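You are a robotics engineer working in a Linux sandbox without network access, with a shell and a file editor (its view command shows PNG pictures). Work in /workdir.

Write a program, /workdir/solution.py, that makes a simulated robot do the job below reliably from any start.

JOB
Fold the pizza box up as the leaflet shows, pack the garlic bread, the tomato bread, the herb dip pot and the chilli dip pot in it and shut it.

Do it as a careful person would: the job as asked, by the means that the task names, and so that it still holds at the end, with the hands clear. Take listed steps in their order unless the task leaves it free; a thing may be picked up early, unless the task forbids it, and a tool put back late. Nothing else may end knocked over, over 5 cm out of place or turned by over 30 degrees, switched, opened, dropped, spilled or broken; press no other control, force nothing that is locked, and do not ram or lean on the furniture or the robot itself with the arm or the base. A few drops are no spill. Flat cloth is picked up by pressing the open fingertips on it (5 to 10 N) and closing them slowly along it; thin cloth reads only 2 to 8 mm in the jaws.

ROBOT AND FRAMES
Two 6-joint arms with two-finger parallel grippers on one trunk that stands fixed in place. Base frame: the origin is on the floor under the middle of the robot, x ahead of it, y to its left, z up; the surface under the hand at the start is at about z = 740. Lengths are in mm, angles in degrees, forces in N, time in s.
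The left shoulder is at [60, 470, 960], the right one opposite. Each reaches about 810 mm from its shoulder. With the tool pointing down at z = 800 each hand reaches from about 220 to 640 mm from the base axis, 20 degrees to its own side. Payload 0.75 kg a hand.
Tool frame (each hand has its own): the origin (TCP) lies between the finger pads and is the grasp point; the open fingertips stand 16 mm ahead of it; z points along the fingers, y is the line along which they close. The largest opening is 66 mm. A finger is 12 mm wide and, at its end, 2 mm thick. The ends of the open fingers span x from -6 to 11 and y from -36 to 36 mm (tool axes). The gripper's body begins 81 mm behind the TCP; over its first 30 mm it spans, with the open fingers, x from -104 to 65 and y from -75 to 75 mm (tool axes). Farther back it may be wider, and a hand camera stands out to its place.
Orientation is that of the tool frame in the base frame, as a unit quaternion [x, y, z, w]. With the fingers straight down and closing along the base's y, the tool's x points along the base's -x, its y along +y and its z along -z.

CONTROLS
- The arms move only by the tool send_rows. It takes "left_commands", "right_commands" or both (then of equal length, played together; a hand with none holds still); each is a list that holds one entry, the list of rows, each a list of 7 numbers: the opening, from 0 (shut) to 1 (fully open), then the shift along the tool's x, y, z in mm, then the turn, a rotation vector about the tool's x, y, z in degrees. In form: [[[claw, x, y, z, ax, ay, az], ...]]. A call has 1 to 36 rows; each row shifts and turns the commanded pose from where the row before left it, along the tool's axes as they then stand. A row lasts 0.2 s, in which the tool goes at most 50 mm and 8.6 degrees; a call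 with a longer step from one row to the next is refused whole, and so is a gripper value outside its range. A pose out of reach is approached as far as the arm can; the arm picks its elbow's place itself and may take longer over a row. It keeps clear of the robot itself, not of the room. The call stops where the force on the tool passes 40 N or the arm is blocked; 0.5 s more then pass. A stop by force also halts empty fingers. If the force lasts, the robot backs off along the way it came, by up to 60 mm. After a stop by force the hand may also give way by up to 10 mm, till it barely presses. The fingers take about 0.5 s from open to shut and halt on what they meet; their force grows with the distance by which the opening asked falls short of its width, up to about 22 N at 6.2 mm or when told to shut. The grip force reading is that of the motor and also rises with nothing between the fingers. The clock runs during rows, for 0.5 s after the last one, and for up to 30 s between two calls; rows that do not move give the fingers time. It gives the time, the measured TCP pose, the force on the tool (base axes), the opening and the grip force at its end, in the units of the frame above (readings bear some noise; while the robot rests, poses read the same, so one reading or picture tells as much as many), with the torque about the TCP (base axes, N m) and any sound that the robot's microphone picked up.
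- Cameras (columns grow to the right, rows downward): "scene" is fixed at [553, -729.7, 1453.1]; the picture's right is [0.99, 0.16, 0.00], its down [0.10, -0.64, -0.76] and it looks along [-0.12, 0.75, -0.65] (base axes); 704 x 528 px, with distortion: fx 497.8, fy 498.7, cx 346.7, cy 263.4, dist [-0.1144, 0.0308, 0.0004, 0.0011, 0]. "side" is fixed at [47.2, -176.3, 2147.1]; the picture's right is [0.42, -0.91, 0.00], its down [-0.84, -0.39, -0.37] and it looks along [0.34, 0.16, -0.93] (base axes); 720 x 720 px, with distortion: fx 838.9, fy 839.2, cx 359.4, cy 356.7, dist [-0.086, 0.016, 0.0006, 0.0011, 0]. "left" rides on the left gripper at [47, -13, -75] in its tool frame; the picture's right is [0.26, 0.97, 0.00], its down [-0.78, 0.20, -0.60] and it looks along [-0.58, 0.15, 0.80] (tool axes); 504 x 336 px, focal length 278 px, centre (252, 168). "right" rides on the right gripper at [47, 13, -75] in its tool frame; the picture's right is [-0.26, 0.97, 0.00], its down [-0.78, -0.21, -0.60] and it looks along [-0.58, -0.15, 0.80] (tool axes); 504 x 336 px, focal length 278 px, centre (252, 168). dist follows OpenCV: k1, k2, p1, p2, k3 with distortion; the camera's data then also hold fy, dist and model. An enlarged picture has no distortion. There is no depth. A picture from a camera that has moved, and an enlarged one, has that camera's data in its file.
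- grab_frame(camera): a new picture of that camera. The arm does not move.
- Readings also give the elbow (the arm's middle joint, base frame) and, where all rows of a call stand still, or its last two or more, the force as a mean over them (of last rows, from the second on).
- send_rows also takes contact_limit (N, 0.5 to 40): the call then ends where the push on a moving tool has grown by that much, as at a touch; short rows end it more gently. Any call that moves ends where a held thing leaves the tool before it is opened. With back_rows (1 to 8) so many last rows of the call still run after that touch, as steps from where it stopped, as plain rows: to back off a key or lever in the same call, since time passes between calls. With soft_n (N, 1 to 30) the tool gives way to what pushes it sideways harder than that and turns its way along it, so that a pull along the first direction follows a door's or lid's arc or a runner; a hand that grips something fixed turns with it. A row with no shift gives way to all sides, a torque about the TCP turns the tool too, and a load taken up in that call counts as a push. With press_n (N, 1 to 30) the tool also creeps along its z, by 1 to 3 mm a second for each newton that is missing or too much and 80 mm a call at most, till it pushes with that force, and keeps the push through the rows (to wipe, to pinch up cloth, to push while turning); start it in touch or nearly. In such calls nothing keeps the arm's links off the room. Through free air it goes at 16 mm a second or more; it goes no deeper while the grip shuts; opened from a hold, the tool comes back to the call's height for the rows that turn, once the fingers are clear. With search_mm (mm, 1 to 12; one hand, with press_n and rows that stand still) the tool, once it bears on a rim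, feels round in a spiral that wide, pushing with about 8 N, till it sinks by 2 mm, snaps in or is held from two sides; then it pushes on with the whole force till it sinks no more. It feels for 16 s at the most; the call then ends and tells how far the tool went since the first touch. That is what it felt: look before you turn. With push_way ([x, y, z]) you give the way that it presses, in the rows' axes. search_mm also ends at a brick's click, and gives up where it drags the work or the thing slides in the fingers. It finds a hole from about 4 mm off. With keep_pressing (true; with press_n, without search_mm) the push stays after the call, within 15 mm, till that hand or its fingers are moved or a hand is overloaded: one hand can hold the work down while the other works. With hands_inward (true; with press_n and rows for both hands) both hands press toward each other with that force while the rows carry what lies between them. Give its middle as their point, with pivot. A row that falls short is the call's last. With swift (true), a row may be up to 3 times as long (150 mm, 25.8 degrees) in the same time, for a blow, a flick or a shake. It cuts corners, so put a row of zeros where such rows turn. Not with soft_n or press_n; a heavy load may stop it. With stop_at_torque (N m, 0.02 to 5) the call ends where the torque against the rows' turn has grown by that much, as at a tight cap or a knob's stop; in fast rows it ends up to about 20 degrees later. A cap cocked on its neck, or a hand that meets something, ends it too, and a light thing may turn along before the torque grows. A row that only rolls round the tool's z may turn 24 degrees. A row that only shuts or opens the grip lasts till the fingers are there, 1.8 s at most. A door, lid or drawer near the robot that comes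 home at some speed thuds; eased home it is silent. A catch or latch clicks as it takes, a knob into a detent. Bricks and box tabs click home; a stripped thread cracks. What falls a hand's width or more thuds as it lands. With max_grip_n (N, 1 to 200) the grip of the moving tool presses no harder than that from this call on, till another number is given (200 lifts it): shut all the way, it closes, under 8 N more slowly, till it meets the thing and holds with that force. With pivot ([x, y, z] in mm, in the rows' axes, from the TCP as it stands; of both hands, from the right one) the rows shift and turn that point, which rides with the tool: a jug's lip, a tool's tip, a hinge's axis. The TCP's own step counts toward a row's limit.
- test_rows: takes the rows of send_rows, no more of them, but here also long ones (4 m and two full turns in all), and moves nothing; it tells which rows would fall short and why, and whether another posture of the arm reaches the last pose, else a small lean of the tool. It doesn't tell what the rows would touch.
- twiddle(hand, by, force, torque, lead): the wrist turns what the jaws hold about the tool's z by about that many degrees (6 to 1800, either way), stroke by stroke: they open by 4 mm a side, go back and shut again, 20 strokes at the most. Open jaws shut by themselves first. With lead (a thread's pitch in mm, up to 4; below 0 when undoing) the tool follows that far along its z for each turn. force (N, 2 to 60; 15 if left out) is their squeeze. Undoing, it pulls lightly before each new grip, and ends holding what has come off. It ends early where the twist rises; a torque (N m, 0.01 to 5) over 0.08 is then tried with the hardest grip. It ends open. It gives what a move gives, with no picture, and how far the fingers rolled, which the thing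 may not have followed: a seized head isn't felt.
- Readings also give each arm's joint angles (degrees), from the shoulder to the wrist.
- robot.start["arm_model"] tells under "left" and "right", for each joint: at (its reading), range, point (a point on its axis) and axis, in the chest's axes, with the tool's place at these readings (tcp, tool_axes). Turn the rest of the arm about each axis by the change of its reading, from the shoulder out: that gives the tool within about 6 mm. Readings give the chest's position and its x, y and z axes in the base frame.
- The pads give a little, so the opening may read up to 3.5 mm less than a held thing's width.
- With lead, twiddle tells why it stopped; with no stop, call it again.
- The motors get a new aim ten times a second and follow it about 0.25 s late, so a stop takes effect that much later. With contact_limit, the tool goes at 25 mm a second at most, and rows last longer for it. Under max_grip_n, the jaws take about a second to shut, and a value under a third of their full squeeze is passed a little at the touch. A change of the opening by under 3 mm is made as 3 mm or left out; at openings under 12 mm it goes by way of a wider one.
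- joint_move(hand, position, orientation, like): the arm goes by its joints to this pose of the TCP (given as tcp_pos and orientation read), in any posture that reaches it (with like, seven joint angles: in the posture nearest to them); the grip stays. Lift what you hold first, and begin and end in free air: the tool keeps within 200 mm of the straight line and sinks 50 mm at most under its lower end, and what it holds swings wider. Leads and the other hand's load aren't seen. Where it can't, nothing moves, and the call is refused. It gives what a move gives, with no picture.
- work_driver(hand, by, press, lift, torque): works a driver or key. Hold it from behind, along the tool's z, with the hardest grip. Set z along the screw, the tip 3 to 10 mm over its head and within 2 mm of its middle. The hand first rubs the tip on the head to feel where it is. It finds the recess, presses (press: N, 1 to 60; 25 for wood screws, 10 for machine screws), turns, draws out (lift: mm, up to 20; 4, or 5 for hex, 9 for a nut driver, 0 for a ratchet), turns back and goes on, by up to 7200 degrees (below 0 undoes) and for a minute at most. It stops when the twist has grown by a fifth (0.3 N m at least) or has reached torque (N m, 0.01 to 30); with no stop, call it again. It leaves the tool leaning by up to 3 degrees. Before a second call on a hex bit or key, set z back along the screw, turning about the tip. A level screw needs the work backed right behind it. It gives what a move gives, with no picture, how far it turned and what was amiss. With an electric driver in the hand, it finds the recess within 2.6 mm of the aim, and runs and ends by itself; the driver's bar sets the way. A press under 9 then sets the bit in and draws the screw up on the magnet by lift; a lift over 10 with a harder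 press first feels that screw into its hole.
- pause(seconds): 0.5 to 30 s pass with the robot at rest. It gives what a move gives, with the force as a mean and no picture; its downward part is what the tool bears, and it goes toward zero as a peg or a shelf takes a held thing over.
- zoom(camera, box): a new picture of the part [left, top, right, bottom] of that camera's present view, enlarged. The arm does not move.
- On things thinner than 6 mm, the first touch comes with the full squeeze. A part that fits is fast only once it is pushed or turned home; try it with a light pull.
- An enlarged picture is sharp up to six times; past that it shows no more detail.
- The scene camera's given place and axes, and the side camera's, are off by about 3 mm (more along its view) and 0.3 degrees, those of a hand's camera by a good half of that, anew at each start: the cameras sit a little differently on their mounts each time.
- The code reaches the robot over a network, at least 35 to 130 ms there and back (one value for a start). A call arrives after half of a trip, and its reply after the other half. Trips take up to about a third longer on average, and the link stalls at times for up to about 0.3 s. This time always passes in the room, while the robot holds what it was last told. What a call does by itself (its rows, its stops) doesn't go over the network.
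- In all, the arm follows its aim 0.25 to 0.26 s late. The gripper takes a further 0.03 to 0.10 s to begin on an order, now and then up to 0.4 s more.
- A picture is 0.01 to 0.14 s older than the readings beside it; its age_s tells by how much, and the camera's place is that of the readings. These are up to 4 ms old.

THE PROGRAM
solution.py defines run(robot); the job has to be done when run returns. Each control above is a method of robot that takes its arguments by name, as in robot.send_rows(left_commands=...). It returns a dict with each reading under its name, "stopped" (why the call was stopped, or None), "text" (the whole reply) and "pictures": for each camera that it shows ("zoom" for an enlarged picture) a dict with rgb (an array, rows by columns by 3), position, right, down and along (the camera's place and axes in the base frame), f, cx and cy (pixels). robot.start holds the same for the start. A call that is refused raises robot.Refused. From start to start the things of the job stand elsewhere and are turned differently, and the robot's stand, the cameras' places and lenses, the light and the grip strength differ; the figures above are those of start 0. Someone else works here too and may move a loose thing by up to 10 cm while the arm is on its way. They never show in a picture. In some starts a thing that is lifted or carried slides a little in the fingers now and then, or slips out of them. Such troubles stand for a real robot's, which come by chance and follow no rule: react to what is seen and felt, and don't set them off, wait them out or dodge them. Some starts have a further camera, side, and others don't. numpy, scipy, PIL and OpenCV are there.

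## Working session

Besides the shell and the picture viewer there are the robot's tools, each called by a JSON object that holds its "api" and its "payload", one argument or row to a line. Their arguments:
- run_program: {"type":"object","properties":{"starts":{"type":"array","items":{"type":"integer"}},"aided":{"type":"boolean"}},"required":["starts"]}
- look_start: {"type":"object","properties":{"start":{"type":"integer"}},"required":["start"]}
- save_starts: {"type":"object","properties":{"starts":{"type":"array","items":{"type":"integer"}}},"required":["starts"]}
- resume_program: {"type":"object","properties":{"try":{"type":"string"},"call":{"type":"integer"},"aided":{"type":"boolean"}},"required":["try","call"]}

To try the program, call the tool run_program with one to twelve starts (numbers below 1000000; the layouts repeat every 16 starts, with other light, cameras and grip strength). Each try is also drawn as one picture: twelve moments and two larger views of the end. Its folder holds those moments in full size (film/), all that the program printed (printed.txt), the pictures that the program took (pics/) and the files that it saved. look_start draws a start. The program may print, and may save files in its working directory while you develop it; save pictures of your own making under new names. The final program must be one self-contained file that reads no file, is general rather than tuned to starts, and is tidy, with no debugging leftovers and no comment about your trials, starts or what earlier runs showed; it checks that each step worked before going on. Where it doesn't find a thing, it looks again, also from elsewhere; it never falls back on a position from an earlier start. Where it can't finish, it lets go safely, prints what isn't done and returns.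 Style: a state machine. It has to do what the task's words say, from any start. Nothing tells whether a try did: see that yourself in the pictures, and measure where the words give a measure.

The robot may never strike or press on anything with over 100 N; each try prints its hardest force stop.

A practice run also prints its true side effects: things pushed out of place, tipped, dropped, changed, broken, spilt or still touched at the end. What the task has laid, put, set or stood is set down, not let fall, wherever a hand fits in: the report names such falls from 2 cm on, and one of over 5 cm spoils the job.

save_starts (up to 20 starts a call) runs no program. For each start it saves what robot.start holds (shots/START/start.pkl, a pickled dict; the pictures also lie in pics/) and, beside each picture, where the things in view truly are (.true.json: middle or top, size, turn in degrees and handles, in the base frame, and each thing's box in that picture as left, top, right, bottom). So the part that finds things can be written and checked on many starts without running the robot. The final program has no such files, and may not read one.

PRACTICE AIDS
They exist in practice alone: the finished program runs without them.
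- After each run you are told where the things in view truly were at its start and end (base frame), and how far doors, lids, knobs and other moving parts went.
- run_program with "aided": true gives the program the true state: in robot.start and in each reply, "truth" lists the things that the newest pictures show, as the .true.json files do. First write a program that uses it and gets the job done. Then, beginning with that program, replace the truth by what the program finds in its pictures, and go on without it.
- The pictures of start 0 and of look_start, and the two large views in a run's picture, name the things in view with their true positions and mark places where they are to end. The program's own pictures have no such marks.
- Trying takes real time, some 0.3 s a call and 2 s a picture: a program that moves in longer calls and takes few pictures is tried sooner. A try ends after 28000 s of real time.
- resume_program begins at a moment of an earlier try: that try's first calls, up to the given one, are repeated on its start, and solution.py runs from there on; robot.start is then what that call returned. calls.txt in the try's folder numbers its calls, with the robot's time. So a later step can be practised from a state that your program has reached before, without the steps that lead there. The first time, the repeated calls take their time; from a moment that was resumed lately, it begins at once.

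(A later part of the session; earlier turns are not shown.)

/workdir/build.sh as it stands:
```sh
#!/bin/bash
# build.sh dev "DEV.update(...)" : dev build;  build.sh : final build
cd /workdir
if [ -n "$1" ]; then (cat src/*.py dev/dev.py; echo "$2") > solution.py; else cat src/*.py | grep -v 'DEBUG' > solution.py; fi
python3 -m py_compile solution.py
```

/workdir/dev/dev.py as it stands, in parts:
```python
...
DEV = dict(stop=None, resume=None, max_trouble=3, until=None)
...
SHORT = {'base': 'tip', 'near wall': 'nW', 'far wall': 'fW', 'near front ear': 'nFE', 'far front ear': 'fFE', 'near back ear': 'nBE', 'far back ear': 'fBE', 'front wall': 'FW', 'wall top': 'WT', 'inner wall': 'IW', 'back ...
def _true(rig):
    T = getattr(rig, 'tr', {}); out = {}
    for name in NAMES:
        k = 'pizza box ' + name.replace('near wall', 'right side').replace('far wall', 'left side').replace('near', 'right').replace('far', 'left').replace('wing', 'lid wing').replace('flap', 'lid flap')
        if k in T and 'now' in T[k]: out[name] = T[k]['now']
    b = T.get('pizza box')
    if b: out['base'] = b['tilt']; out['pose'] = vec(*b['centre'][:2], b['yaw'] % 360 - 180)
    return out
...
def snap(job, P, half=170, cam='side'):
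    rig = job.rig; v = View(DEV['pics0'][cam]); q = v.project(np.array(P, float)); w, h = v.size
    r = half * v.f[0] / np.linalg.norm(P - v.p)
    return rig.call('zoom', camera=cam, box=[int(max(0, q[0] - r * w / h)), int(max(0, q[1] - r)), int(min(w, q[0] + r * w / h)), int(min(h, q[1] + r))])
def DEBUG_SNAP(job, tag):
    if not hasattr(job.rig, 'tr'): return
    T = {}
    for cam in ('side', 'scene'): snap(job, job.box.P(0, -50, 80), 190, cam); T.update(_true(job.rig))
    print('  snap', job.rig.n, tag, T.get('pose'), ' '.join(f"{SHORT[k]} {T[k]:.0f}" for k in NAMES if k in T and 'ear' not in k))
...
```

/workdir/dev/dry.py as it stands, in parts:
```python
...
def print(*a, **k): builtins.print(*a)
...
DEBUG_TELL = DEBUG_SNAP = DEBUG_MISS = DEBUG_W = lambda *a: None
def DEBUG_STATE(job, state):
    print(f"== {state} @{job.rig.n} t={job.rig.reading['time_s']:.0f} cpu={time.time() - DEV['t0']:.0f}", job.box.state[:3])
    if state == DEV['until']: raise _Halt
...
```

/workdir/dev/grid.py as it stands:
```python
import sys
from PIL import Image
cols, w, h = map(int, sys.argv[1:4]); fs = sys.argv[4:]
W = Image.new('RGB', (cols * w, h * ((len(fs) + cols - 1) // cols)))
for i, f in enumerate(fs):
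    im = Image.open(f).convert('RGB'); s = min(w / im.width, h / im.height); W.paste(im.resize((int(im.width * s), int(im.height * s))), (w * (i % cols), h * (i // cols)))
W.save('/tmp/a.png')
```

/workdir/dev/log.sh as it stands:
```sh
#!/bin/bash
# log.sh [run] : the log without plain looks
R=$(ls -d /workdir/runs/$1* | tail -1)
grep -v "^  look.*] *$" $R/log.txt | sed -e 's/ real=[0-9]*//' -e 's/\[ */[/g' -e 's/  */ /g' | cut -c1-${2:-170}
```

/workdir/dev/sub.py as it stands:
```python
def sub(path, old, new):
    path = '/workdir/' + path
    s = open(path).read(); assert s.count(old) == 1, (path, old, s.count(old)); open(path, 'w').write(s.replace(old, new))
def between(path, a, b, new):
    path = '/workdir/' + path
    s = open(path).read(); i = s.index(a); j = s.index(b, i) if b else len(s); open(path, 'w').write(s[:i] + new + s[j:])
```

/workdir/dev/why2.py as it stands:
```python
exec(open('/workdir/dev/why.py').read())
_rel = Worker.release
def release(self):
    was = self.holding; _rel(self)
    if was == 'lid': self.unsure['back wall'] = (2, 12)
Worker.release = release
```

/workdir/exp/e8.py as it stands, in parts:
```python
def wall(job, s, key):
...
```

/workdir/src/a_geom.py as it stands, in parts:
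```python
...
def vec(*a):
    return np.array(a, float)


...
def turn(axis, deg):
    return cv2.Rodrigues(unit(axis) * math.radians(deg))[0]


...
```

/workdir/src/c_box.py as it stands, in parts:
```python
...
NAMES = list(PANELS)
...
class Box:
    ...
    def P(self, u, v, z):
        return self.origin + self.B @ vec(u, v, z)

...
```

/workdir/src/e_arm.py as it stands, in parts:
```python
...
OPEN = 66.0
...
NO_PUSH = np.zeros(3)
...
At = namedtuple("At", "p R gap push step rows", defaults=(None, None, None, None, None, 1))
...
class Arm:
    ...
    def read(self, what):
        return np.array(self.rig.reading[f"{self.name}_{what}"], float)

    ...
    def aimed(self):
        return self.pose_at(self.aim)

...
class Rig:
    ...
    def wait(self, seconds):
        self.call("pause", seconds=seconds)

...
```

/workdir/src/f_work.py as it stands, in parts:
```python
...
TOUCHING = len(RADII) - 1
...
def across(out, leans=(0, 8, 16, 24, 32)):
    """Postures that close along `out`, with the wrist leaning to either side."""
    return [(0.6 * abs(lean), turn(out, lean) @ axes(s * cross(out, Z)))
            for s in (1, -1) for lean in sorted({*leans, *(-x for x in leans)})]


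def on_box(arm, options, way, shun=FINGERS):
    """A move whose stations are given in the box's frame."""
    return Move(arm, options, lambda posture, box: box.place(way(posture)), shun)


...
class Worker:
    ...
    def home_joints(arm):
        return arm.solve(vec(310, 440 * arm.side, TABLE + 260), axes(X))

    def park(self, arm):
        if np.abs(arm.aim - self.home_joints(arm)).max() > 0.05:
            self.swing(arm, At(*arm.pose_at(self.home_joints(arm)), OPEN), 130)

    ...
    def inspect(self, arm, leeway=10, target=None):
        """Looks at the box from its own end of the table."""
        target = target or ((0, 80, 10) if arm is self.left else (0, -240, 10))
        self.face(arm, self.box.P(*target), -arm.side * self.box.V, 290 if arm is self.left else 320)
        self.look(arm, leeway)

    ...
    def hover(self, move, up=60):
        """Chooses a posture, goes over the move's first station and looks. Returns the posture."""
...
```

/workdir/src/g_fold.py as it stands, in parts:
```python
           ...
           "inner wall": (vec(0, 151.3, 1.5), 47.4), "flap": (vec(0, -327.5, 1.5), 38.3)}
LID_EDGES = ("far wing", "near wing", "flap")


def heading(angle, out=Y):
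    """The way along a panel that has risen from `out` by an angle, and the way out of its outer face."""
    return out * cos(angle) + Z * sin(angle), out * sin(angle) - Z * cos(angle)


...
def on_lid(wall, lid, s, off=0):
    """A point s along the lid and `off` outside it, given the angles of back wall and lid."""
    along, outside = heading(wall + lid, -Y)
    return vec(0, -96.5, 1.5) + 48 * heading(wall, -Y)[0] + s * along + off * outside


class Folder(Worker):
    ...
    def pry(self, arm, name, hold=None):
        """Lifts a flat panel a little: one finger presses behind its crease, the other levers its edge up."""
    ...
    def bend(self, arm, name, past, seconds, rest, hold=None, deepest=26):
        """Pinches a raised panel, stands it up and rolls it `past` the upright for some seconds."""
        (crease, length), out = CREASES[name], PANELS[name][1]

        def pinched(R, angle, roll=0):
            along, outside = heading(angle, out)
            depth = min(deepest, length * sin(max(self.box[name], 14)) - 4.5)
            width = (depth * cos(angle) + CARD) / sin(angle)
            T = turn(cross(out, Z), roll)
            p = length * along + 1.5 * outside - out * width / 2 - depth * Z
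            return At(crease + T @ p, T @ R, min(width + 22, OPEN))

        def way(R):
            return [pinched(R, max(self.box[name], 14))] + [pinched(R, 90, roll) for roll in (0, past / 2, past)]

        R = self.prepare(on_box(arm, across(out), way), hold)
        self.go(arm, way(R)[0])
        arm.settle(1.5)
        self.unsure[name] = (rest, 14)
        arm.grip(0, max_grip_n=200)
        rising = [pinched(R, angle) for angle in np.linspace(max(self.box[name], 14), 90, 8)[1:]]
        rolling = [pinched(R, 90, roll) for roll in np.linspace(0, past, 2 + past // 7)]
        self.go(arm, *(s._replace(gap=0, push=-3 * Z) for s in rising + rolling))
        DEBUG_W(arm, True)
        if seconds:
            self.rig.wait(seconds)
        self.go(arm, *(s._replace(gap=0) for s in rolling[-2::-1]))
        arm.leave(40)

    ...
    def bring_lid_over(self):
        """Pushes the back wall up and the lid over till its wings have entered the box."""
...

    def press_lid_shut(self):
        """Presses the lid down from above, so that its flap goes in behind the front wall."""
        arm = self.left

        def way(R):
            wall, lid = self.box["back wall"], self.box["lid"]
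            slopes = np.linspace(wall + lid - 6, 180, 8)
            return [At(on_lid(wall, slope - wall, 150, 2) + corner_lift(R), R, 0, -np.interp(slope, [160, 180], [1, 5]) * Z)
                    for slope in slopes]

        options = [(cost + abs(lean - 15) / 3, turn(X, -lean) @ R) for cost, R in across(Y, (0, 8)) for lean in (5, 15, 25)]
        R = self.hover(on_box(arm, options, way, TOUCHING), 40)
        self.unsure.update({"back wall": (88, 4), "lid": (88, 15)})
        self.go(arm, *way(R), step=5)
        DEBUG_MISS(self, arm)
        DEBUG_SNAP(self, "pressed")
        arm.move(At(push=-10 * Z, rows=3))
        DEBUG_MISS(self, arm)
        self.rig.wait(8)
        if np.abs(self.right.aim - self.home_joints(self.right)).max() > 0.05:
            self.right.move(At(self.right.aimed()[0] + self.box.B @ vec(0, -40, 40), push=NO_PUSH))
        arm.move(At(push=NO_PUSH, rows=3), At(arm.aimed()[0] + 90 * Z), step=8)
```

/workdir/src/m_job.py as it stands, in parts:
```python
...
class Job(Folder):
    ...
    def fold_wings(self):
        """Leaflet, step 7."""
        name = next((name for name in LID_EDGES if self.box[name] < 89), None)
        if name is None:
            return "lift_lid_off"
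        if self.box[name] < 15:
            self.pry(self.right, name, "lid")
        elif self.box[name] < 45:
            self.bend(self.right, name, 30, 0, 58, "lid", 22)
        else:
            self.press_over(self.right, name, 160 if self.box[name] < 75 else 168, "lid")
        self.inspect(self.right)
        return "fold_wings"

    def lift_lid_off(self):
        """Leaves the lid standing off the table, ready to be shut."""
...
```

View /workdir/runs/090_start0/film.png

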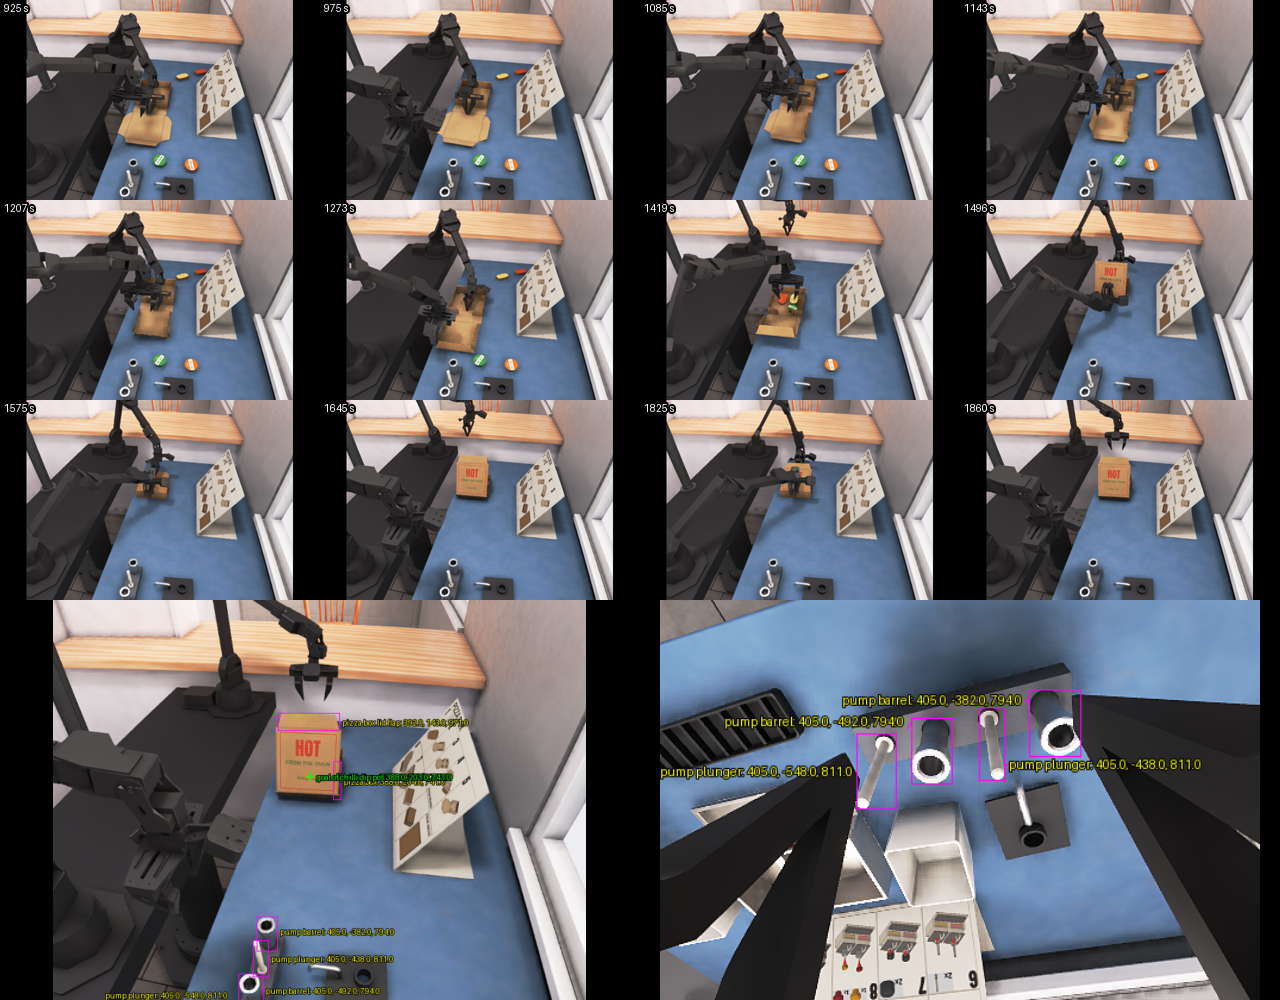

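```bash
cd /workdir && ls runs/090_start0/pics | grep png | awk -F_ '$1>765 && $1<800' | tr '\n' ' '; echo; sed -n '718,731p' runs/090_start0/calls.txt | cut -c1-160; ls exp; ls runs | sed -n '30,66p' | tr '\n' ' '
```

```text
766_left.png 775_zoom.png 776_zoom.png 783_zoom.png 784_zoom.png 786_left.png 789_zoom.png 790_zoom.png 797_left.png 799_left.png 
718 1503.7 s send_rows
719 1503.7 s grab_frame
720 1505.4 s send_rows
721 1511.9 s send_rows
722 1512.0 s zoom
723 1512.1 s zoom
724 1513.3 s send_rows
725 1521.9 s pause
726 1523.1 s send_rows
727 1526.6 s send_rows
728 1531.3 s send_rows
729 1535.3 s send_rows
730 1535.3 s grab_frame
731 1539.7 s send_rows
e1.py
e10.py
e11.py
e12.py
e13.py
e14.py
e15.py
e16.py
e17.py
e18.py
e19.py
e2.py
e20.py
e21.py
e22.py
e23.py
e24.py
e25.py
e26.py
e27.py
e28.py
e29.py
e3.py
e30.py
e31.py
e32.py
e33.py
e34.py
e35.py
e36.py
e37.py
e4.py
e40.py
e5.py
e6.py
e7.py
e8.py
e9.py
lib.py
x1.py
x2.py
x3.py
x3b.py
x4.py
x5.py
x6.py
029_start0 030_start0 031_start0 032_start0 033_start0 034_start0 035_start0 036_start0 037_start0 038_start0 039_start0 040_start0 041_start0 042_start0 043_start0 044_start0 045_start0 046_start0 047_start0 048_start0 049_start0 050_start0 051_start0 052_start0 053_start0 054_start0 055_start0 056_start0 057_start0 058_start0 059_start0 060_start0 061_start0 063_start0 064_start0 065_start0 065_start3 
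```

```bash
cd /workdir/runs/090_start0/pics && python3 ../../../dev/grid.py 3 440 330 783_zoom.png 784_zoom.png 786_left.png 789_zoom.png 790_zoom.png 797_left.png; cd /workdir; for r in 058 059 060 061 063 064; do echo "--- $r"; tail -12 runs/${r}_start0/printed.txt | cut -c1-230; done
```

```text
--- 058
(90, 38, 54, 62, 66, 6) [ 0.1 -0.2  4.3] BW 91 lid 32 flap ? wings 97 103 ears 91 91 @406,196,-180 t0
Traceback (most recent call last):
  File "solution.py", line 1060, in run
    s=vblock(f,R0,*x); rig.play({Rt:Rt.line([s],8),L:L.line([stop(60,28,z=36,F=x[-1])])}); print(x,(Rt.pose()[0]-s.p)@f.B,log())
                                    ~~~~~~~^^^^^^^
  File "solution.py", line 317, in line
    raise Trouble(f"the {self.name} arm cannot reach {np.round(p)}")
devmod.Trouble: the right arm cannot reach [402. 120. 796.]
--- 059
stop BW 90 lid 19 flap ? wings 97 103 ears 90 90 @401,182,180 t0
(90, 38, 54, 62, 66, 6) [ 3.6 -2.3  3.5] BW 90 lid 33 flap ? wings 97 103 ears 91 91 @404,183,-179 t0
(90, 55, 52, 50, 66, 6) [5.2 0.2 6.9] BW 91 lid 48 flap 60 wings ? 103 ears 91 91 @405,183,-179 t0
(90, 66, 54, 42, 66, 3) [ 5.6 -0.3  5.9] BW 91 lid 59 flap 60 wings ? 103 ears 91 91 @405,184,-179 t0
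free BW 90 lid 61 flap 60 wings ? 103 ears 91 90 @405,184,-179 t0
SAVED ajar call 780 t 1434.5
at BW 90 lid 61 flap 61 wings ? 103 ears 90 90 @406,184,-179 t0
70 75 [-1.6 -2.   0.8] BW 90 lid 62 flap 76 wings ? 103 ears 90 90 @404,188,-179 t0
73 90 [-1.1 -3.7  1.1] BW 90 lid 63 flap 86 wings 97 103 ears 90 90 @404,191,-180 t0
76 102 [-3.8 -6.9  1.3] BW 90 lid 60 flap 74 wings 97 103 ears 90 90 @396,199,180 t0
80 100 [-4.7 -8.1  1.6] BW 90 lid 56 flap 74 wings 97 103 ears 90 90 @396,203,180 t0
SAVED tucked call 796 t 1444.5
--- 060
71 80 [-2.3  0.4 -9.4] 48.4 BW 90 lid 74 flap 94 wings 97 ? ears 90 90 @405,187,-179 t0
72 100 [ -4.9   0.3 -10.5] 42.8 BW 86 lid 81 flap 115 wings 97 ? ears 89 89 @403,189,-178 t0
74 110 [-2.8 -2.3 -3.4] 38.4 BW 86 lid 79 flap 126 wings 97 103 ears 89 89 @403,191,180 t0
80 108 [-3.1 -5.2 -1.6] 38.6 BW 86 lid 83 flap 130 wings 97 102 ears 89 89 @403,191,180 t0
let BW 87 lid 86 flap 91 wings 97 102 ears 89 89 @399,207,-179 t0
85 [-2.9  0.7 -0.5] BW 87 lid 87 flap 90 wings 97 102 ears 89 89 @399,207,-179 t0
90 [-2.2 -1.  11.1] BW 87 lid 88 flap 91 wings 97 102 ears 89 89 @399,207,-179 t0
90 [-2.2 -0.9 10.7] BW 87 lid 88 flap 90 wings 97 102 ears 89 89 @399,207,-179 t0
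held BW 87 lid 88 flap 90 wings 97 102 ears 89 89 @400,207,-179 t0
right off BW 87 lid 88 flap 90 wings 97 102 ears 89 89 @400,207,-179 t0
left off BW 87 lid 88 flap 90 wings 97 102 ears 89 89 @401,207,-179 t0
BW ~87 lid 88 flap 90 wings 97 ? ears ? ? @401,207,-179 t0
--- 061
51 14 [-2.7 66.4 45.3] BW 88 lid 94 flap 85 wings 97 102 ears ? ? @401,207,-179 t0
BW ~87 lid 94 flap 85 wings 97 102 ears ? ? @401,207,-179 t0
BW ? lid ? flap 85 wings ? ? ears ? ? @401,207,-179 t0
Traceback (most recent call last):
  File "solution.py", line 1061, in run
    print([(k,t['centre'],t.get('now')) for k,t in rig.tr.items() if 'pizza' in k])
              ~^^^^^^^^^^
KeyError: 'centre'
--- 063
--- 064
   posture left 22 0
  look 179 l 0.92/45 [370.5 157.6  -0.7] err [2.5 3.6 0.3] 
   posture left 22 0
  look 185 l 0.93/189 [379.2 154.2  -1. ] err [3.2 2.2 0. ] 
   posture left 12 0
  look 187 l 0.91/61 [378.1 153.6  -0.8] err [2.1 1.6 0.2] 
   w 2.8
   posture left 22 0
  look 197 l 0.91/184 [373.2 158.1  -0. ] err [ 3.2  2.1 -0. ] fW 84/83
== raise_walls @197 t=392 real=235
== fold_ears @197 t=392 real=235
HALT
```

View /tmp/a.png

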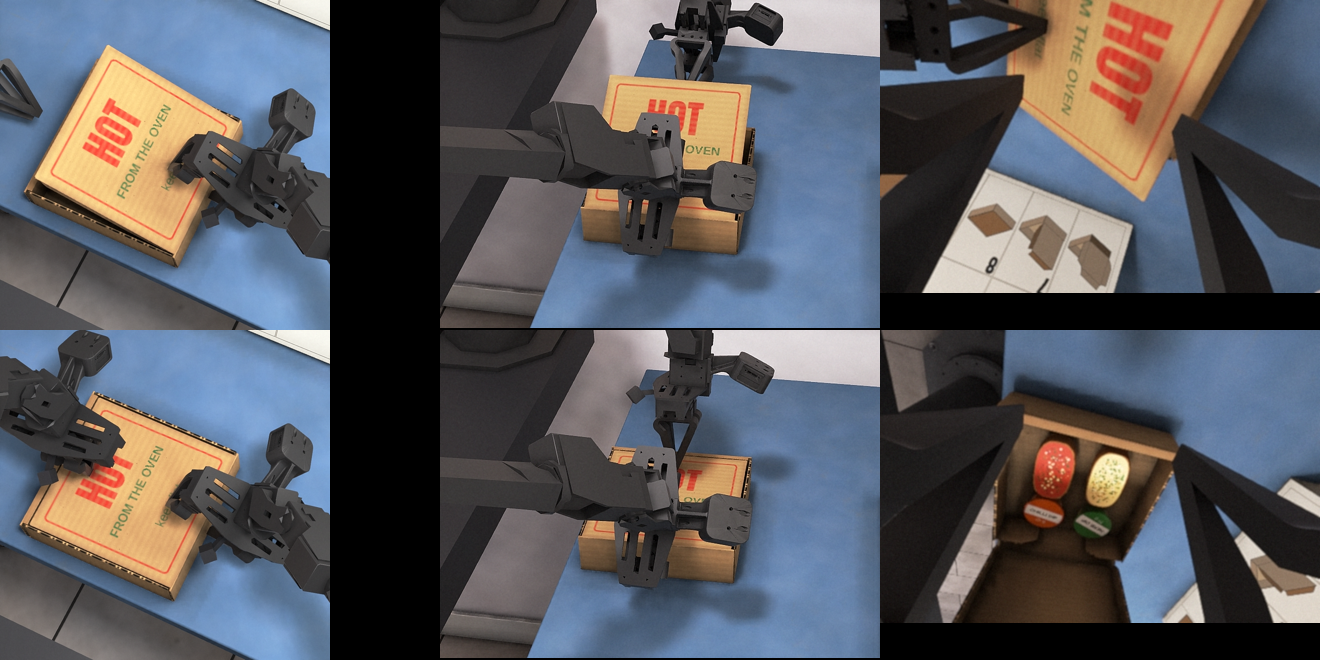

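```bash
cd /workdir && cat exp/e36.py | head -50; python3 - <<'E'
exec(open('dev/sub.py').read())
sub('src/g_fold.py', "np.linspace(0, past, 2 + past // 7)", "np.linspace(0, past, 2 + abs(past) // 7)")
E
cat > exp/x7.py <<'E'
def truth(job, tag):
    T = {}
    for cam in ('side', 'scene'): snap(job, job.box.P(0, -20, 60), 150, cam); T.update(_true(job.rig))
    print('  TRUE', job.rig.n, tag, T.get('pose'), ' '.join(f"{SHORT[k]} {T[k]:.0f}" for k in NAMES if k in T and 'front' not in k and k not in ('wall top', 'inner wall')))
def exp(job):
    for name, past in (('far wing', -45), ('near wing', -30)):
        job.bend(job.right, name, past, 2, 80, 'lid', 22); job.inspect(job.right)
    while job.lift_lid_off() != 'pack': DEBUG_STATE(job, 'lift_lid_off')
    DEBUG_STATE(job, 'shut')
    job.bring_lid_over(); truth(job, 'over')
    job.press_lid_shut(); truth(job, 'shut')
    job.park(job.right); job.rig.wait(5); truth(job, 'end')
DEV.update(resume=('089_start0', 561), exp=exp)
E
./build.sh dev "$(cat exp/x7.py)"
```

```text
def run(robot):
    job=load(robot,'059','ajar'); rig=job.rig; L,Rt=job.left,job.right
    f,R0,RL=job.f,job.R0,job.RL; log=lambda: lidlog(rig,f); print(log()); g=Fr(*true_frame(rig))
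    def ridge(l,fl,F=0,N=0,s=148,r=24):
        ps=90+l+fl; U=lidpt(90,l,s,-2); W=lidpt(90,l,183)+r*vec(-cos(ps),sin(ps))+2*vec(-sin(ps),-cos(ps)); d=W-U
        return At(g.P(0,*((U+W)/2)),turn(f.U,math.degrees(math.atan2(d[1],d[0])))@RL,np.linalg.norm(d),push=-F*f.V-N*Z,rows=3)
    def top(l,lean,N=0,s=148):
        return At(g.P(0,*(lidpt(90,l,s,-2)+33*vec(cos(lean),-sin(lean)))),turn(f.U,-lean)@RL,66,push=-N*Z,rows=3)
    L.move(At(g.P(0,150,150),turn(f.U,-30)@RL,66),At(g.P(0,65,185),RL),ridge(58,55)._replace(gap=62),step=15); print('at',log())
    for l,fl,F,N in ((70,60,0,2),(71,80,4,3),(72,100,7,4),(74,110,9,5),(80,108,8,4)):
        s=ridge(l,fl,F,N); rig.play({Rt:Rt.line([At(push=F*f.V,rows=3)]),L:L.line([s])}); print(l,fl,(L.pose()[0]-s.p)@f.B,L.read('gripper_width'),log())
    rig.play({Rt:Rt.line([At(push=2*f.V,rows=3)]),L:L.line([top(80,10,3)])}); print('let',log())
    for l,N in ((85,4),(90,6),(90,12)):
        s=top(l,10,N); L.move(s); print(l,(L.pose()[0]-s.p)@f.B,log())
    rig.call('pause',seconds=8); print('held',log())
    Rt.move(At(Rt.pose_at(Rt.aim)[0]+f.D(0,-40,40),push=NO_PUSH)); print('right off',log())
    L.move(top(88,10),top(80,10),top(70,10),top(55,10)); print('left off',log())
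    job.home(L,Rt); rig.call('pause',seconds=10); print(log())
    look(rig,f.P(0,0,30),130,'scene')
```

{"api": "resume_program", "payload": {
  "try": "089_start0",
  "call": 561,
  "aided": true
}}

```text
start 0: the program ran to its end; ended at 1524 s after 141 calls; force stops 0; side effects: pizza lid is still touched; picture: runs/091_start0/film.png
truly, at the start (base frame, mm): pizza box middle [421.0, 93.0, 741.0], turned 170.0 degrees; garlic bread middle [545.0, 350.0, 750.0], turned -57.0 degrees; pizza box inside top [421.0, 91.0, 743.0], turned 170.0 degrees; tomato bread middle [670.0, 433.0, 750.0], turned -63.0 degrees; herb dip pot middle [491.0, -306.0, 751.0], turned -114.0 degrees; chilli dip pot middle [623.0, -308.0, 751.0], turned -76.0 degrees; pizza box right front ear middle [328.0, 233.0, 741.0], turned to -0.0 degrees (shut 90.0, open 0.0); pizza box front wall middle [441.0, 212.0, 741.0], turned to -0.0 degrees (shut 90.0, open 0.0); pizza box wall top middle [446.0, 239.0, 741.0], turned to -0.0 degrees (shut 90.0, open 0.0); pizza box inner wall middle [450.0, 265.0, 741.0], turned to 0.0 degrees (shut 90.0, open 0.0); pizza box right side middle [307.0, 112.0, 741.0], turned to 0.0 degrees (shut 90.0, open 0.0); pizza box lid middle [382.0, -140.0, 741.0], turned to 0.0 degrees (shut 90.0, open 0.0); pizza box right lid wing middle [277.0, -126.0, 741.0], turned to 0.0 degrees (shut 90.0, open 0.0); pizza box back wall middle [401.0, -26.0, 741.0], turned to -0.0 degrees (shut 90.0, open 0.0); pizza box right back ear middle [287.0, -7.0, 741.0], turned to 0.0 degrees (shut 90.0, open 0.0); pizza box lid flap middle [364.0, -250.0, 741.0], turned to 0.0 degrees (shut 90.0, open 0.0)
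truly, at the end (base frame, mm): pizza box middle [376.0, 199.0, 741.0], turned -179.0 degrees; garlic bread middle [545.0, 350.0, 750.0], turned -57.0 degrees; pizza box inside top [376.0, 197.0, 743.0], turned -179.0 degrees; tomato bread middle [670.0, 433.0, 750.0], turned -63.0 degrees; herb dip pot middle [491.0, -306.0, 751.0], turned -114.0 degrees; chilli dip pot middle [623.0, -308.0, 751.0], turned -76.0 degrees; pizza box lid flap middle [374.0, 259.0, 871.0], turned to 96.7 degrees (shut 90.0, open 0.0); pizza box lid middle [376.0, 173.0, 839.0], turned to 64.4 degrees (shut 90.0, open 0.0); pizza box wall top middle [374.0, 292.0, 790.0], turned to 79.5 degrees (shut 90.0, open 0.0); pizza box left lid wing middle [464.0, 188.0, 825.0], turned to 87.8 degrees (shut 90.0, open 0.0); pizza box right lid wing middle [292.0, 184.0, 825.0], turned to 97.5 degrees (shut 90.0, open 0.0); pizza box inner wall middle [374.0, 288.0, 767.0], turned to 99.5 degrees (shut 90.0, open 0.0); pizza box front wall middle [373.0, 296.0, 766.0], turned to 89.5 degrees (shut 90.0, open 0.0); pizza box left front ear middle [436.0, 294.0, 766.0], turned to 89.6 degrees (shut 90.0, open 0.0); pizza box left side middle [468.0, 201.0, 766.0], turned to 89.4 degrees (shut 90.0, open 0.0); pizza box right side middle [285.0, 197.0, 766.0], turned to 90.9 degrees (shut 90.0, open 0.0)
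truly, parts that move: pizza box right front ear turns from 90 (shut) to 0 (open) degrees: -0 at the start, -0 to 89.6 on the way, 89.6 at the end; pizza box front wall turns from 90 (shut) to 0 (open) degrees: -0 at the start, -0 to 90.5 on the way, 89.5 at the end; pizza box wall top turns from 90 (shut) to 0 (open) degrees: -0 at the start, -0 to 83.4 on the way, 79.5 at the end; pizza box inner wall turns from 90 (shut) to 0 (open) degrees: 0 at the start, 0 to 100.6 on the way, 99.5 at the end; pizza box right side turns from 90 (shut) to 0 (open) degrees: 0 at the start, 0 to 91.1 on the way, 90.9 at the end; pizza box lid turns from 90 (shut) to 0 (open) degrees: 0 at the start, -0.9 to 91.6 on the way, 64.4 at the end; pizza box right lid wing turns from 90 (shut) to 0 (open) degrees: 0 at the start, 0 to 102.4 on the way, 97.5 at the end; pizza box back wall turns from 90 (shut) to 0 (open) degrees: -0 at the start, -0 to 90.6 on the way, 83 at the end
HALT
```

```bash
cd /workdir && dev/log.sh 091 200 | head -40; cd runs/091_start0/pics; F=$(ls *zoom.png | tail -6); python3 ../../../dev/grid.py 3 440 330 $F
```

```text
resume 089_start0 561
slide [420.5 156.4 1.1] to [375. 95. 0.]
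 look 565 l 0.94/33 [421.5 154.5 1. ] err [2.5 0.5 -0. ] BW 15/0 lid -3
 pinch the front wall 8.7
 posture right 4 19
 look 576 r 0.94/66 [374.6 89.7 0.3] err [0.6 2.7 0.3] tip 6/1
 w 2.0
 look 587 r 0.97/273 [375.3 89.8 -0.4] err [0.3 2.8 -0.4] fWg 89/88 flap 102/97
slide [375.3 89.8 -0.4] to [420. 110. 0.]
 look 591 l 0.98/45 [376.7 88.6 -0.7] err [1.7 1.6 -0.7] BW 15/1 lid -3
 pinch the front wall 8.7
 look 602 r 0.91/136 [417. 108.2 -0.2] err [-0. 3.2 -0.2] tip 0/2
 w 2.0
 look 613 r 0.97/232 [417.7 107.3 -0.2] err [0.7 2.3 -0.2] nWg 92/90
 look 617 r 0.96/306 [417.1 107.1 -0.1] err [0.1 2.1 -0.1] BW 2/2 lid 2/2
slide [417.1 107.1 -0.1] to [375. 65. 0.]
 pinch the front wall 8.7
 pinch the wing 2.2
 snap 637 propping [366. 56. 2.] tip 1 fW 89 FW 90 IW 98 BW 71 lid -1 flap 97
 snap 641 lowered [366. 57. 2.] tip 0 fW 89 FW 90 IW 98 BW 24 lid 14 flap 97
== lift_lid_off @642 t=1403
 look 646 r 0.94/238 [366. 59.8 1.5] err [1. 2.8 -0.5] BW 18/20 lid 6/4 flap 87/97
== shut @646 t=1416
slide [366. 59.8 1.5] to [375. 185. 0.]
 pinch the front wall 8.7
slide [377.3 179.2 0.8] to [375. 200. 0.]
 pinch the front wall 8.7
 pinch the front wall 8.7
 snap 677 wall up [372. 193. 1.] tip 0 FW 90 WT 80 IW 100 BW 90 lid 19 fWg 88
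 snap 684 ajar [377. 195. 1.] tip 0 FW 90 WT 80 IW 100 BW 91 lid 61 fWg 88 flap 97
 TRUE 686 over [377. 195. 1.] tip 0 nBE 92 fBE 93 BW 91 lid 61 fWg 88 flap 97
 look 688 l 0.89/110 [379.7 196.6 1.5] err [2.7 1.6 0.5] BW 92/91 lid 61/62 flap 91/97
 miss [-1.1 -1.4 0.5] F [1.3 -2.1 2.4]
 snap 692 pressed [375. 196. 2.] tip 0 FW 90 WT 80 IW 100 BW 90 lid 89 fWg 88 flap 97
 miss [-3.8 1.5 -4.4] F [1.4 -1. 2.9]
 TRUE 698 shut [376. 199. 1.] tip 0 nBE 89 fBE 89 BW 83 lid 65 nWg 98 fWg 88 flap 97
 TRUE 702 end [376. 199. 1.] tip 0 nW 91 fW 89 lid 64 nWg 98 fWg 88 flap 97
HALT
```

View /tmp/a.png

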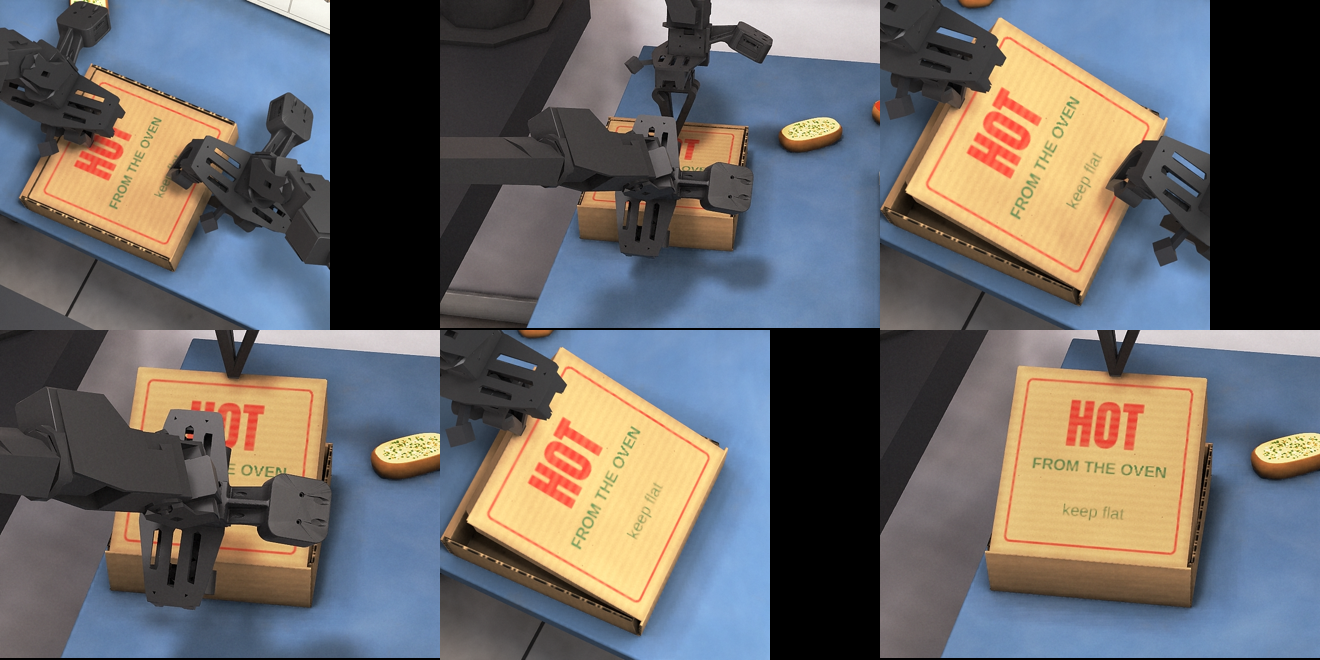

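```bash
cd /workdir && cat > exp/xlib.py <<'E'
def truth(job, tag, cams=('side', 'scene')):
    T = {}
    for cam in cams: snap(job, job.box.P(0, -20, 60), 150, cam); T.update(_true(job.rig))
    print('  TRUE', job.rig.n, tag, T.get('pose'), ' '.join(f"{SHORT[k]} {T[k]:.0f}" for k in NAMES if k in T and 'front' not in k and k not in ('wall top', 'inner wall')))
    return T
E
cat > exp/x7.py <<'E'
def exp(job):
    for name, past, secs in (('far wing', 30, 8), ('near wing', 45, 8), ('flap', 42, 8)):
        for _ in range(4):
            if job.box[name] < 15: job.pry(job.right, name, 'lid'); job.inspect(job.right)
        job.bend(job.right, name, past, secs, 75, 'lid', 22); job.inspect(job.right)
        DEBUG_STATE(job, 'fold_wings')
    while job.lift_lid_off() != 'pack': DEBUG_STATE(job, 'lift_lid_off')
    DEBUG_STATE(job, 'shut')
    job.bring_lid_over(); truth(job, 'over')
    DEBUG_STATE(job, 'shut')
DEV.update(resume=('075_start0', 424), exp=exp)
E
./build.sh dev "$(cat exp/xlib.py exp/x7.py)"
```

```text
(no output)
```

{"api": "resume_program", "payload": {
  "try": "075_start0",
  "call": 424,
  "aided": true
}}

```text
start 0: the program ran to its end; ended at 1301 s after 171 calls; force stops 0; side effects: pizza lid is still touched; picture: runs/092_start0/film.png
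truly, at the start (base frame, mm): pizza box middle [421.0, 93.0, 741.0], turned 170.0 degrees; garlic bread middle [545.0, 350.0, 750.0], turned -57.0 degrees; pizza box inside top [421.0, 91.0, 743.0], turned 170.0 degrees; tomato bread middle [670.0, 433.0, 750.0], turned -63.0 degrees; herb dip pot middle [491.0, -306.0, 751.0], turned -114.0 degrees; chilli dip pot middle [623.0, -308.0, 751.0], turned -76.0 degrees; pizza box right front ear middle [328.0, 233.0, 741.0], turned to -0.0 degrees (shut 90.0, open 0.0); pizza box front wall middle [441.0, 212.0, 741.0], turned to -0.0 degrees (shut 90.0, open 0.0); pizza box wall top middle [446.0, 239.0, 741.0], turned to -0.0 degrees (shut 90.0, open 0.0); pizza box inner wall middle [450.0, 265.0, 741.0], turned to 0.0 degrees (shut 90.0, open 0.0); pizza box right side middle [307.0, 112.0, 741.0], turned to 0.0 degrees (shut 90.0, open 0.0); pizza box lid middle [382.0, -140.0, 741.0], turned to 0.0 degrees (shut 90.0, open 0.0); pizza box right lid wing middle [277.0, -126.0, 741.0], turned to 0.0 degrees (shut 90.0, open 0.0); pizza box back wall middle [401.0, -26.0, 741.0], turned to -0.0 degrees (shut 90.0, open 0.0); pizza box right back ear middle [287.0, -7.0, 741.0], turned to 0.0 degrees (shut 90.0, open 0.0); pizza box lid flap middle [364.0, -250.0, 741.0], turned to 0.0 degrees (shut 90.0, open 0.0)
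truly, at the end (base frame, mm): pizza box middle [395.0, 199.0, 741.0], turned -176.0 degrees; garlic bread middle [545.0, 350.0, 750.0], turned -57.0 degrees; pizza box inside top [395.0, 197.0, 743.0], turned -176.0 degrees; tomato bread middle [670.0, 433.0, 750.0], turned -63.0 degrees; herb dip pot middle [491.0, -306.0, 751.0], turned -114.0 degrees; chilli dip pot middle [623.0, -308.0, 751.0], turned -76.0 degrees; pizza box wall top middle [388.0, 292.0, 790.0], turned to 81.1 degrees (shut 90.0, open 0.0); pizza box back wall middle [401.0, 103.0, 766.0], turned to 91.0 degrees (shut 90.0, open 0.0); pizza box front wall middle [388.0, 296.0, 766.0], turned to 89.5 degrees (shut 90.0, open 0.0); pizza box inner wall middle [389.0, 289.0, 767.0], turned to 97.9 degrees (shut 90.0, open 0.0); pizza box lid middle [397.0, 164.0, 858.0], turned to 40.8 degrees (shut 90.0, open 0.0); pizza box right back ear middle [336.0, 107.0, 765.0], turned to 102.0 degrees (shut 90.0, open 0.0); pizza box left back ear middle [466.0, 116.0, 766.0], turned to 102.0 degrees (shut 90.0, open 0.0); pizza box right lid wing middle [305.0, 174.0, 848.0], turned to 78.9 degrees (shut 90.0, open 0.0); pizza box left lid wing middle [489.0, 186.0, 849.0], turned to 68.9 degrees (shut 90.0, open 0.0); pizza box lid flap middle [392.0, 242.0, 916.0], turned to 77.1 degrees (shut 90.0, open 0.0)
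truly, parts that move: pizza box right front ear turns from 90 (shut) to 0 (open) degrees: -0 at the start, -0 to 89.6 on the way, 89.6 at the end; pizza box front wall turns from 90 (shut) to 0 (open) degrees: -0 at the start, -0 to 90.5 on the way, 89.5 at the end; pizza box wall top turns from 90 (shut) to 0 (open) degrees: -0 at the start, -0 to 84.3 on the way, 81.1 at the end; pizza box inner wall turns from 90 (shut) to 0 (open) degrees: 0 at the start, 0 to 98.8 on the way, 97.9 at the end; pizza box right side turns from 90 (shut) to 0 (open) degrees: 0 at the start, 0 to 91.5 on the way, 91.2 at the end; pizza box lid turns from 90 (shut) to 0 (open) degrees: 0 at the start, -2.2 to 41.1 on the way, 40.8 at the end; pizza box right lid wing turns from 90 (shut) to 0 (open) degrees: 0 at the start, 0 to 134.1 on the way, 78.9 at the end; pizza box back wall turns from 90 (shut) to 0 (open) degrees: -0 at the start, -0 to 91 on the way, 91 at the end
HALT
```

```bash
cd /workdir && dev/log.sh 092 200 | head -50; cd runs/092_start0/pics; F=$(ls *zoom.png | tail -2); python3 ../../../dev/grid.py 2 640 560 $F
```

```text
resume 075_start0 424
 posture right 9 5
 look 430 r 0.98/53 [390.9 126.1 0.5] err [0.9 1.1 0.5] tip 9/0 BW 0/0 lid -0/0
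 w 59.4 45.9 45.9
 look 446 r 0.96/191 [392. 126.6 -0.8] err [1. 1.6 0.2] fWg 24/26
slide [392. 126.6 -0.8] to [420. 155. 0.]
 look 450 l 0.97/28 [392.9 127.7 -1.2] err [1.9 2.7 -0.2] BW 15/0 lid -3
 pinch the front wall 8.7
 posture right 10 0
 look 461 r 0.94/34 [418.9 152. -0.2] err [0.9 2. -0.2] tip 6/1
 w 2.2
 look 472 r 0.98/213 [418.7 151. -0.4] err [1.7 1. -0.4] fWg 70/70
== fold_wings @472 t=1029
 w 60.5 46.8 46.8
 look 488 r 0.99/211 [417.5 151.8 0.5] err [1.5 1.8 -0.5] nWg 12/12
 w 57.1 46.8 46.8
 look 506 r 0.99/212 [416. 152.3 1.3] err [1. 1.3 0.3] nWg 40/38
 posture right 11 0
 w 2.2
 look 518 r 0.99/214 [414.5 150.9 1.3] err [1.5 0.9 0.3] nWg 81/79
== fold_wings @518 t=1135
 w 2.2
 look 531 r 0.99/237 [414.3 152. 1.4] err [1.3 2. -0.6] flap 81/77
== fold_wings @531 t=1172
 look 535 r 0.94/295 [413.9 152. 1.4] err [0.9 2. -0.6] BW 1/1 lid 2/1
slide [413.9 152. 1.4] to [375. 65. 0.]
 pinch the front wall 8.7
 pinch the wing 2.2
 snap 555 propping [370. 55. 1.] tip 2 fW 89 FW 90 IW 96 BW 71 lid -2 flap 77
 snap 559 lowered [370. 55. 1.] tip 0 fW 89 FW 90 IW 96 BW 24 lid 12 flap 77
== lift_lid_off @560 t=1234
 look 564 r 0.97/278 [369.7 58.3 1.3] err [-0.3 3.3 0.3] BW 19/20 lid 3/3 flap 81/77
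== shut @564 t=1246
slide [369.7 58.3 1.3] to [375. 200. 0.]
 pinch the front wall 8.7
 look 574 l 0.92/89 [377.1 194.3 0.1] err [4.1 -0.7 0.1] FW 84/90
 look 576 l 0.97/28 [376.1 194.2 -0. ] err [3.1 -0.8 -0. ] FW 84/90
 pinch the front wall 8.7
 snap 586 wall up [373. 189. 0.] tip 0 FW 90 WT 82 IW 99 BW 90 lid 19 fWg 69
 snap 593 ajar [395. 199. 4.] tip 0 FW 90 WT 81 IW 98 BW 91 lid 41 fWg 69
 TRUE 595 over [395. 199. 4.] tip 0 nBE 102 fBE 102 BW 91 lid 41 nWg 79 fWg 69
== shut @595 t=1301
HALT
```

View /tmp/a.png

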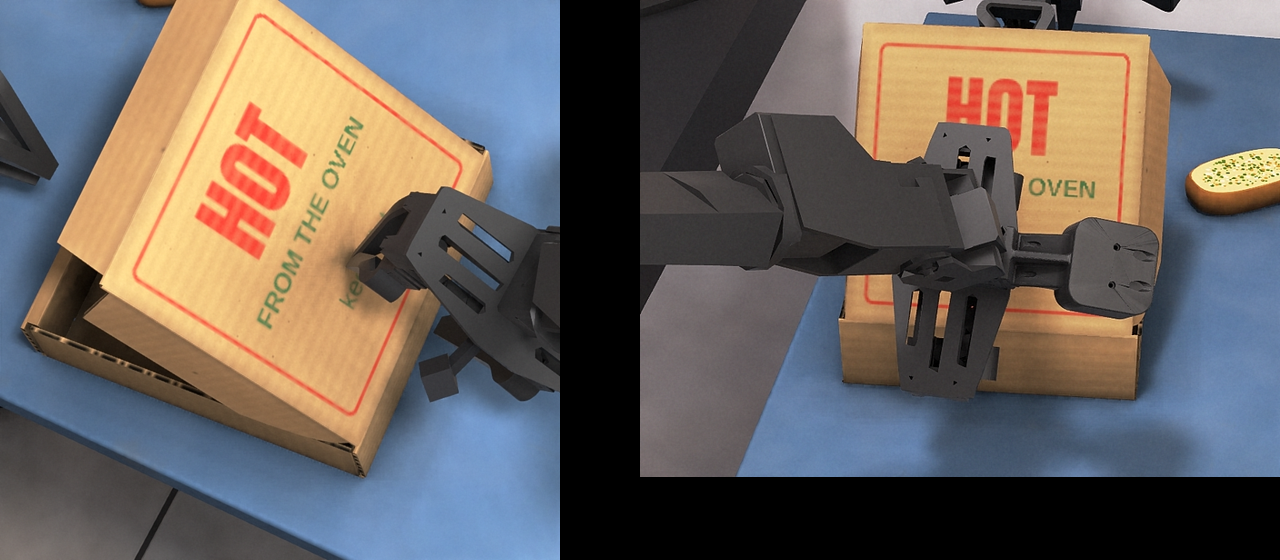

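```bash
cd /workdir && python3 - <<'E'
exec(open('dev/sub.py').read())
sub('src/g_fold.py', "np.linspace(0, past, 2 + abs(past) // 7)", "np.linspace(0, past, 2 + past // 7)")
s = open('src/g_fold.py').read()
i = s.index('    def press_lid_shut(self):')
s = s[:i] + '''    def tucking_move(self):
        """One finger on the lid takes it down while the other tucks the flap in behind the front wall."""
        def forked(R, slope, s, lean, gap, back=0, down=0):
            tip = on_lid(89, 91 - slope, s, 2)
            return At(tip + heading(-lean)[0] * gap / 2, turn(X, -lean) @ R, gap, -back * Y - down * Z)

        def way(R):
            slope = max(180 - self.box["back wall"] - self.box["lid"], 15)
            return [forked(R, *stage) for stage in (
                (slope + 4, 158, 20, 60), ((slope + 15) / 2, 158, 20, 58), (15, 158, 20, 56), (15, 154, 27, 46, 1),
                (14, 150, 34, 36, 2), (8, 149, 38, 34, 2, 1), (7, 149, 12, 44, 0, 1), (6, 149, 8, OPEN, 0, 2),
                (0, 149, 8, OPEN, 0, 5))]

        return on_box(self.left, across(Y, (0, 8)), way, TOUCHING)

    def press_lid_shut(self):
        """Shuts the lid. The flap springs against the inner wall and holds it down."""
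        arm, move = self.left, self.tucking_move()
        stations = move.way(self.hover(move, 40), self.box)
        self.unsure.update({"back wall": (87, 4), "lid": (88, 15), "flap": (85, 8)})
        for station in stations:
            arm.move(station._replace(rows=4), step=5)
            DEBUG_TELL(self, "tuck", arm, (0, 60, 60), 110)
        arm.move(At(push=-10 * Z, rows=3))
        self.rig.wait(8)
        if np.abs(self.right.aim - self.home_joints(self.right)).max() > 0.05:
            self.right.move(At(self.right.aimed()[0] + self.box.B @ vec(0, -40, 40), push=NO_PUSH))
        DEBUG_TELL(self, "held", arm, (0, 60, 60), 110)
        arm.move(At(push=NO_PUSH, rows=3), At(arm.aimed()[0] + 120 * Z), step=8)
        DEBUG_SNAP(self, "let go")
'''
open('src/g_fold.py', 'w').write(s)
sub('src/g_fold.py', '''LID_EDGES = ("far wing", "near wing", "flap")
''', '''# The least angle for each. The wings have to clear the side walls, while the flap has to stay springy.
LID_EDGES = {"far wing": 89, "near wing": 89, "flap": 62}
''')
sub('src/m_job.py', "name = next((name for name in LID_EDGES if self.box[name] < 89), None)", "name = next((name for name, least in LID_EDGES.items() if self.box[name] < least), None)")
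sub('src/m_job.py', """        elif self.box[name] < 45:
            self.bend(self.right, name, 30, 0, 58, "lid", 22)
""", """        elif name == "flap":
            self.bend(self.right, name, 36, 8, 73, "lid", 22)
        elif self.box[name] < 45:
            self.bend(self.right, name, 30, 0, 58, "lid", 22)
""")
E
EXTRA=/workdir/dev/why2.py python3 dev/dry.py 075_start0 424 2>&1 | cut -c1-150 | tail -14; ./build.sh dev "DEV.update(max_trouble=0, resume=('075_start0',424)); STATES['shut'] = ('shutting', 1)"
```

```text
== lift_lid_off @553 t=238 cpu=3 [375.  65.   0.]
== pack @557 t=251 cpu=3 [375.  65.   0.]
== pack @571 t=276 cpu=3 [375.  65.   0.]
     limits run run high 13
== pack @584 t=302 cpu=4 [375.  65.   0.]
     limits run run high 15
== pack @598 t=331 cpu=4 [375.  65.   0.]
== pack @611 t=351 cpu=4 [375.  65.   0.]
== shut @611 t=351 cpu=4 [375.  65.   0.]
slide [375.  65.   0.] to [375. 200.   0.]
   pinch the front wall 8
   pinch the front wall 8
== check @655 t=432 cpu=4 [375. 200.   0.]
The box is folded, packed and shut.
```

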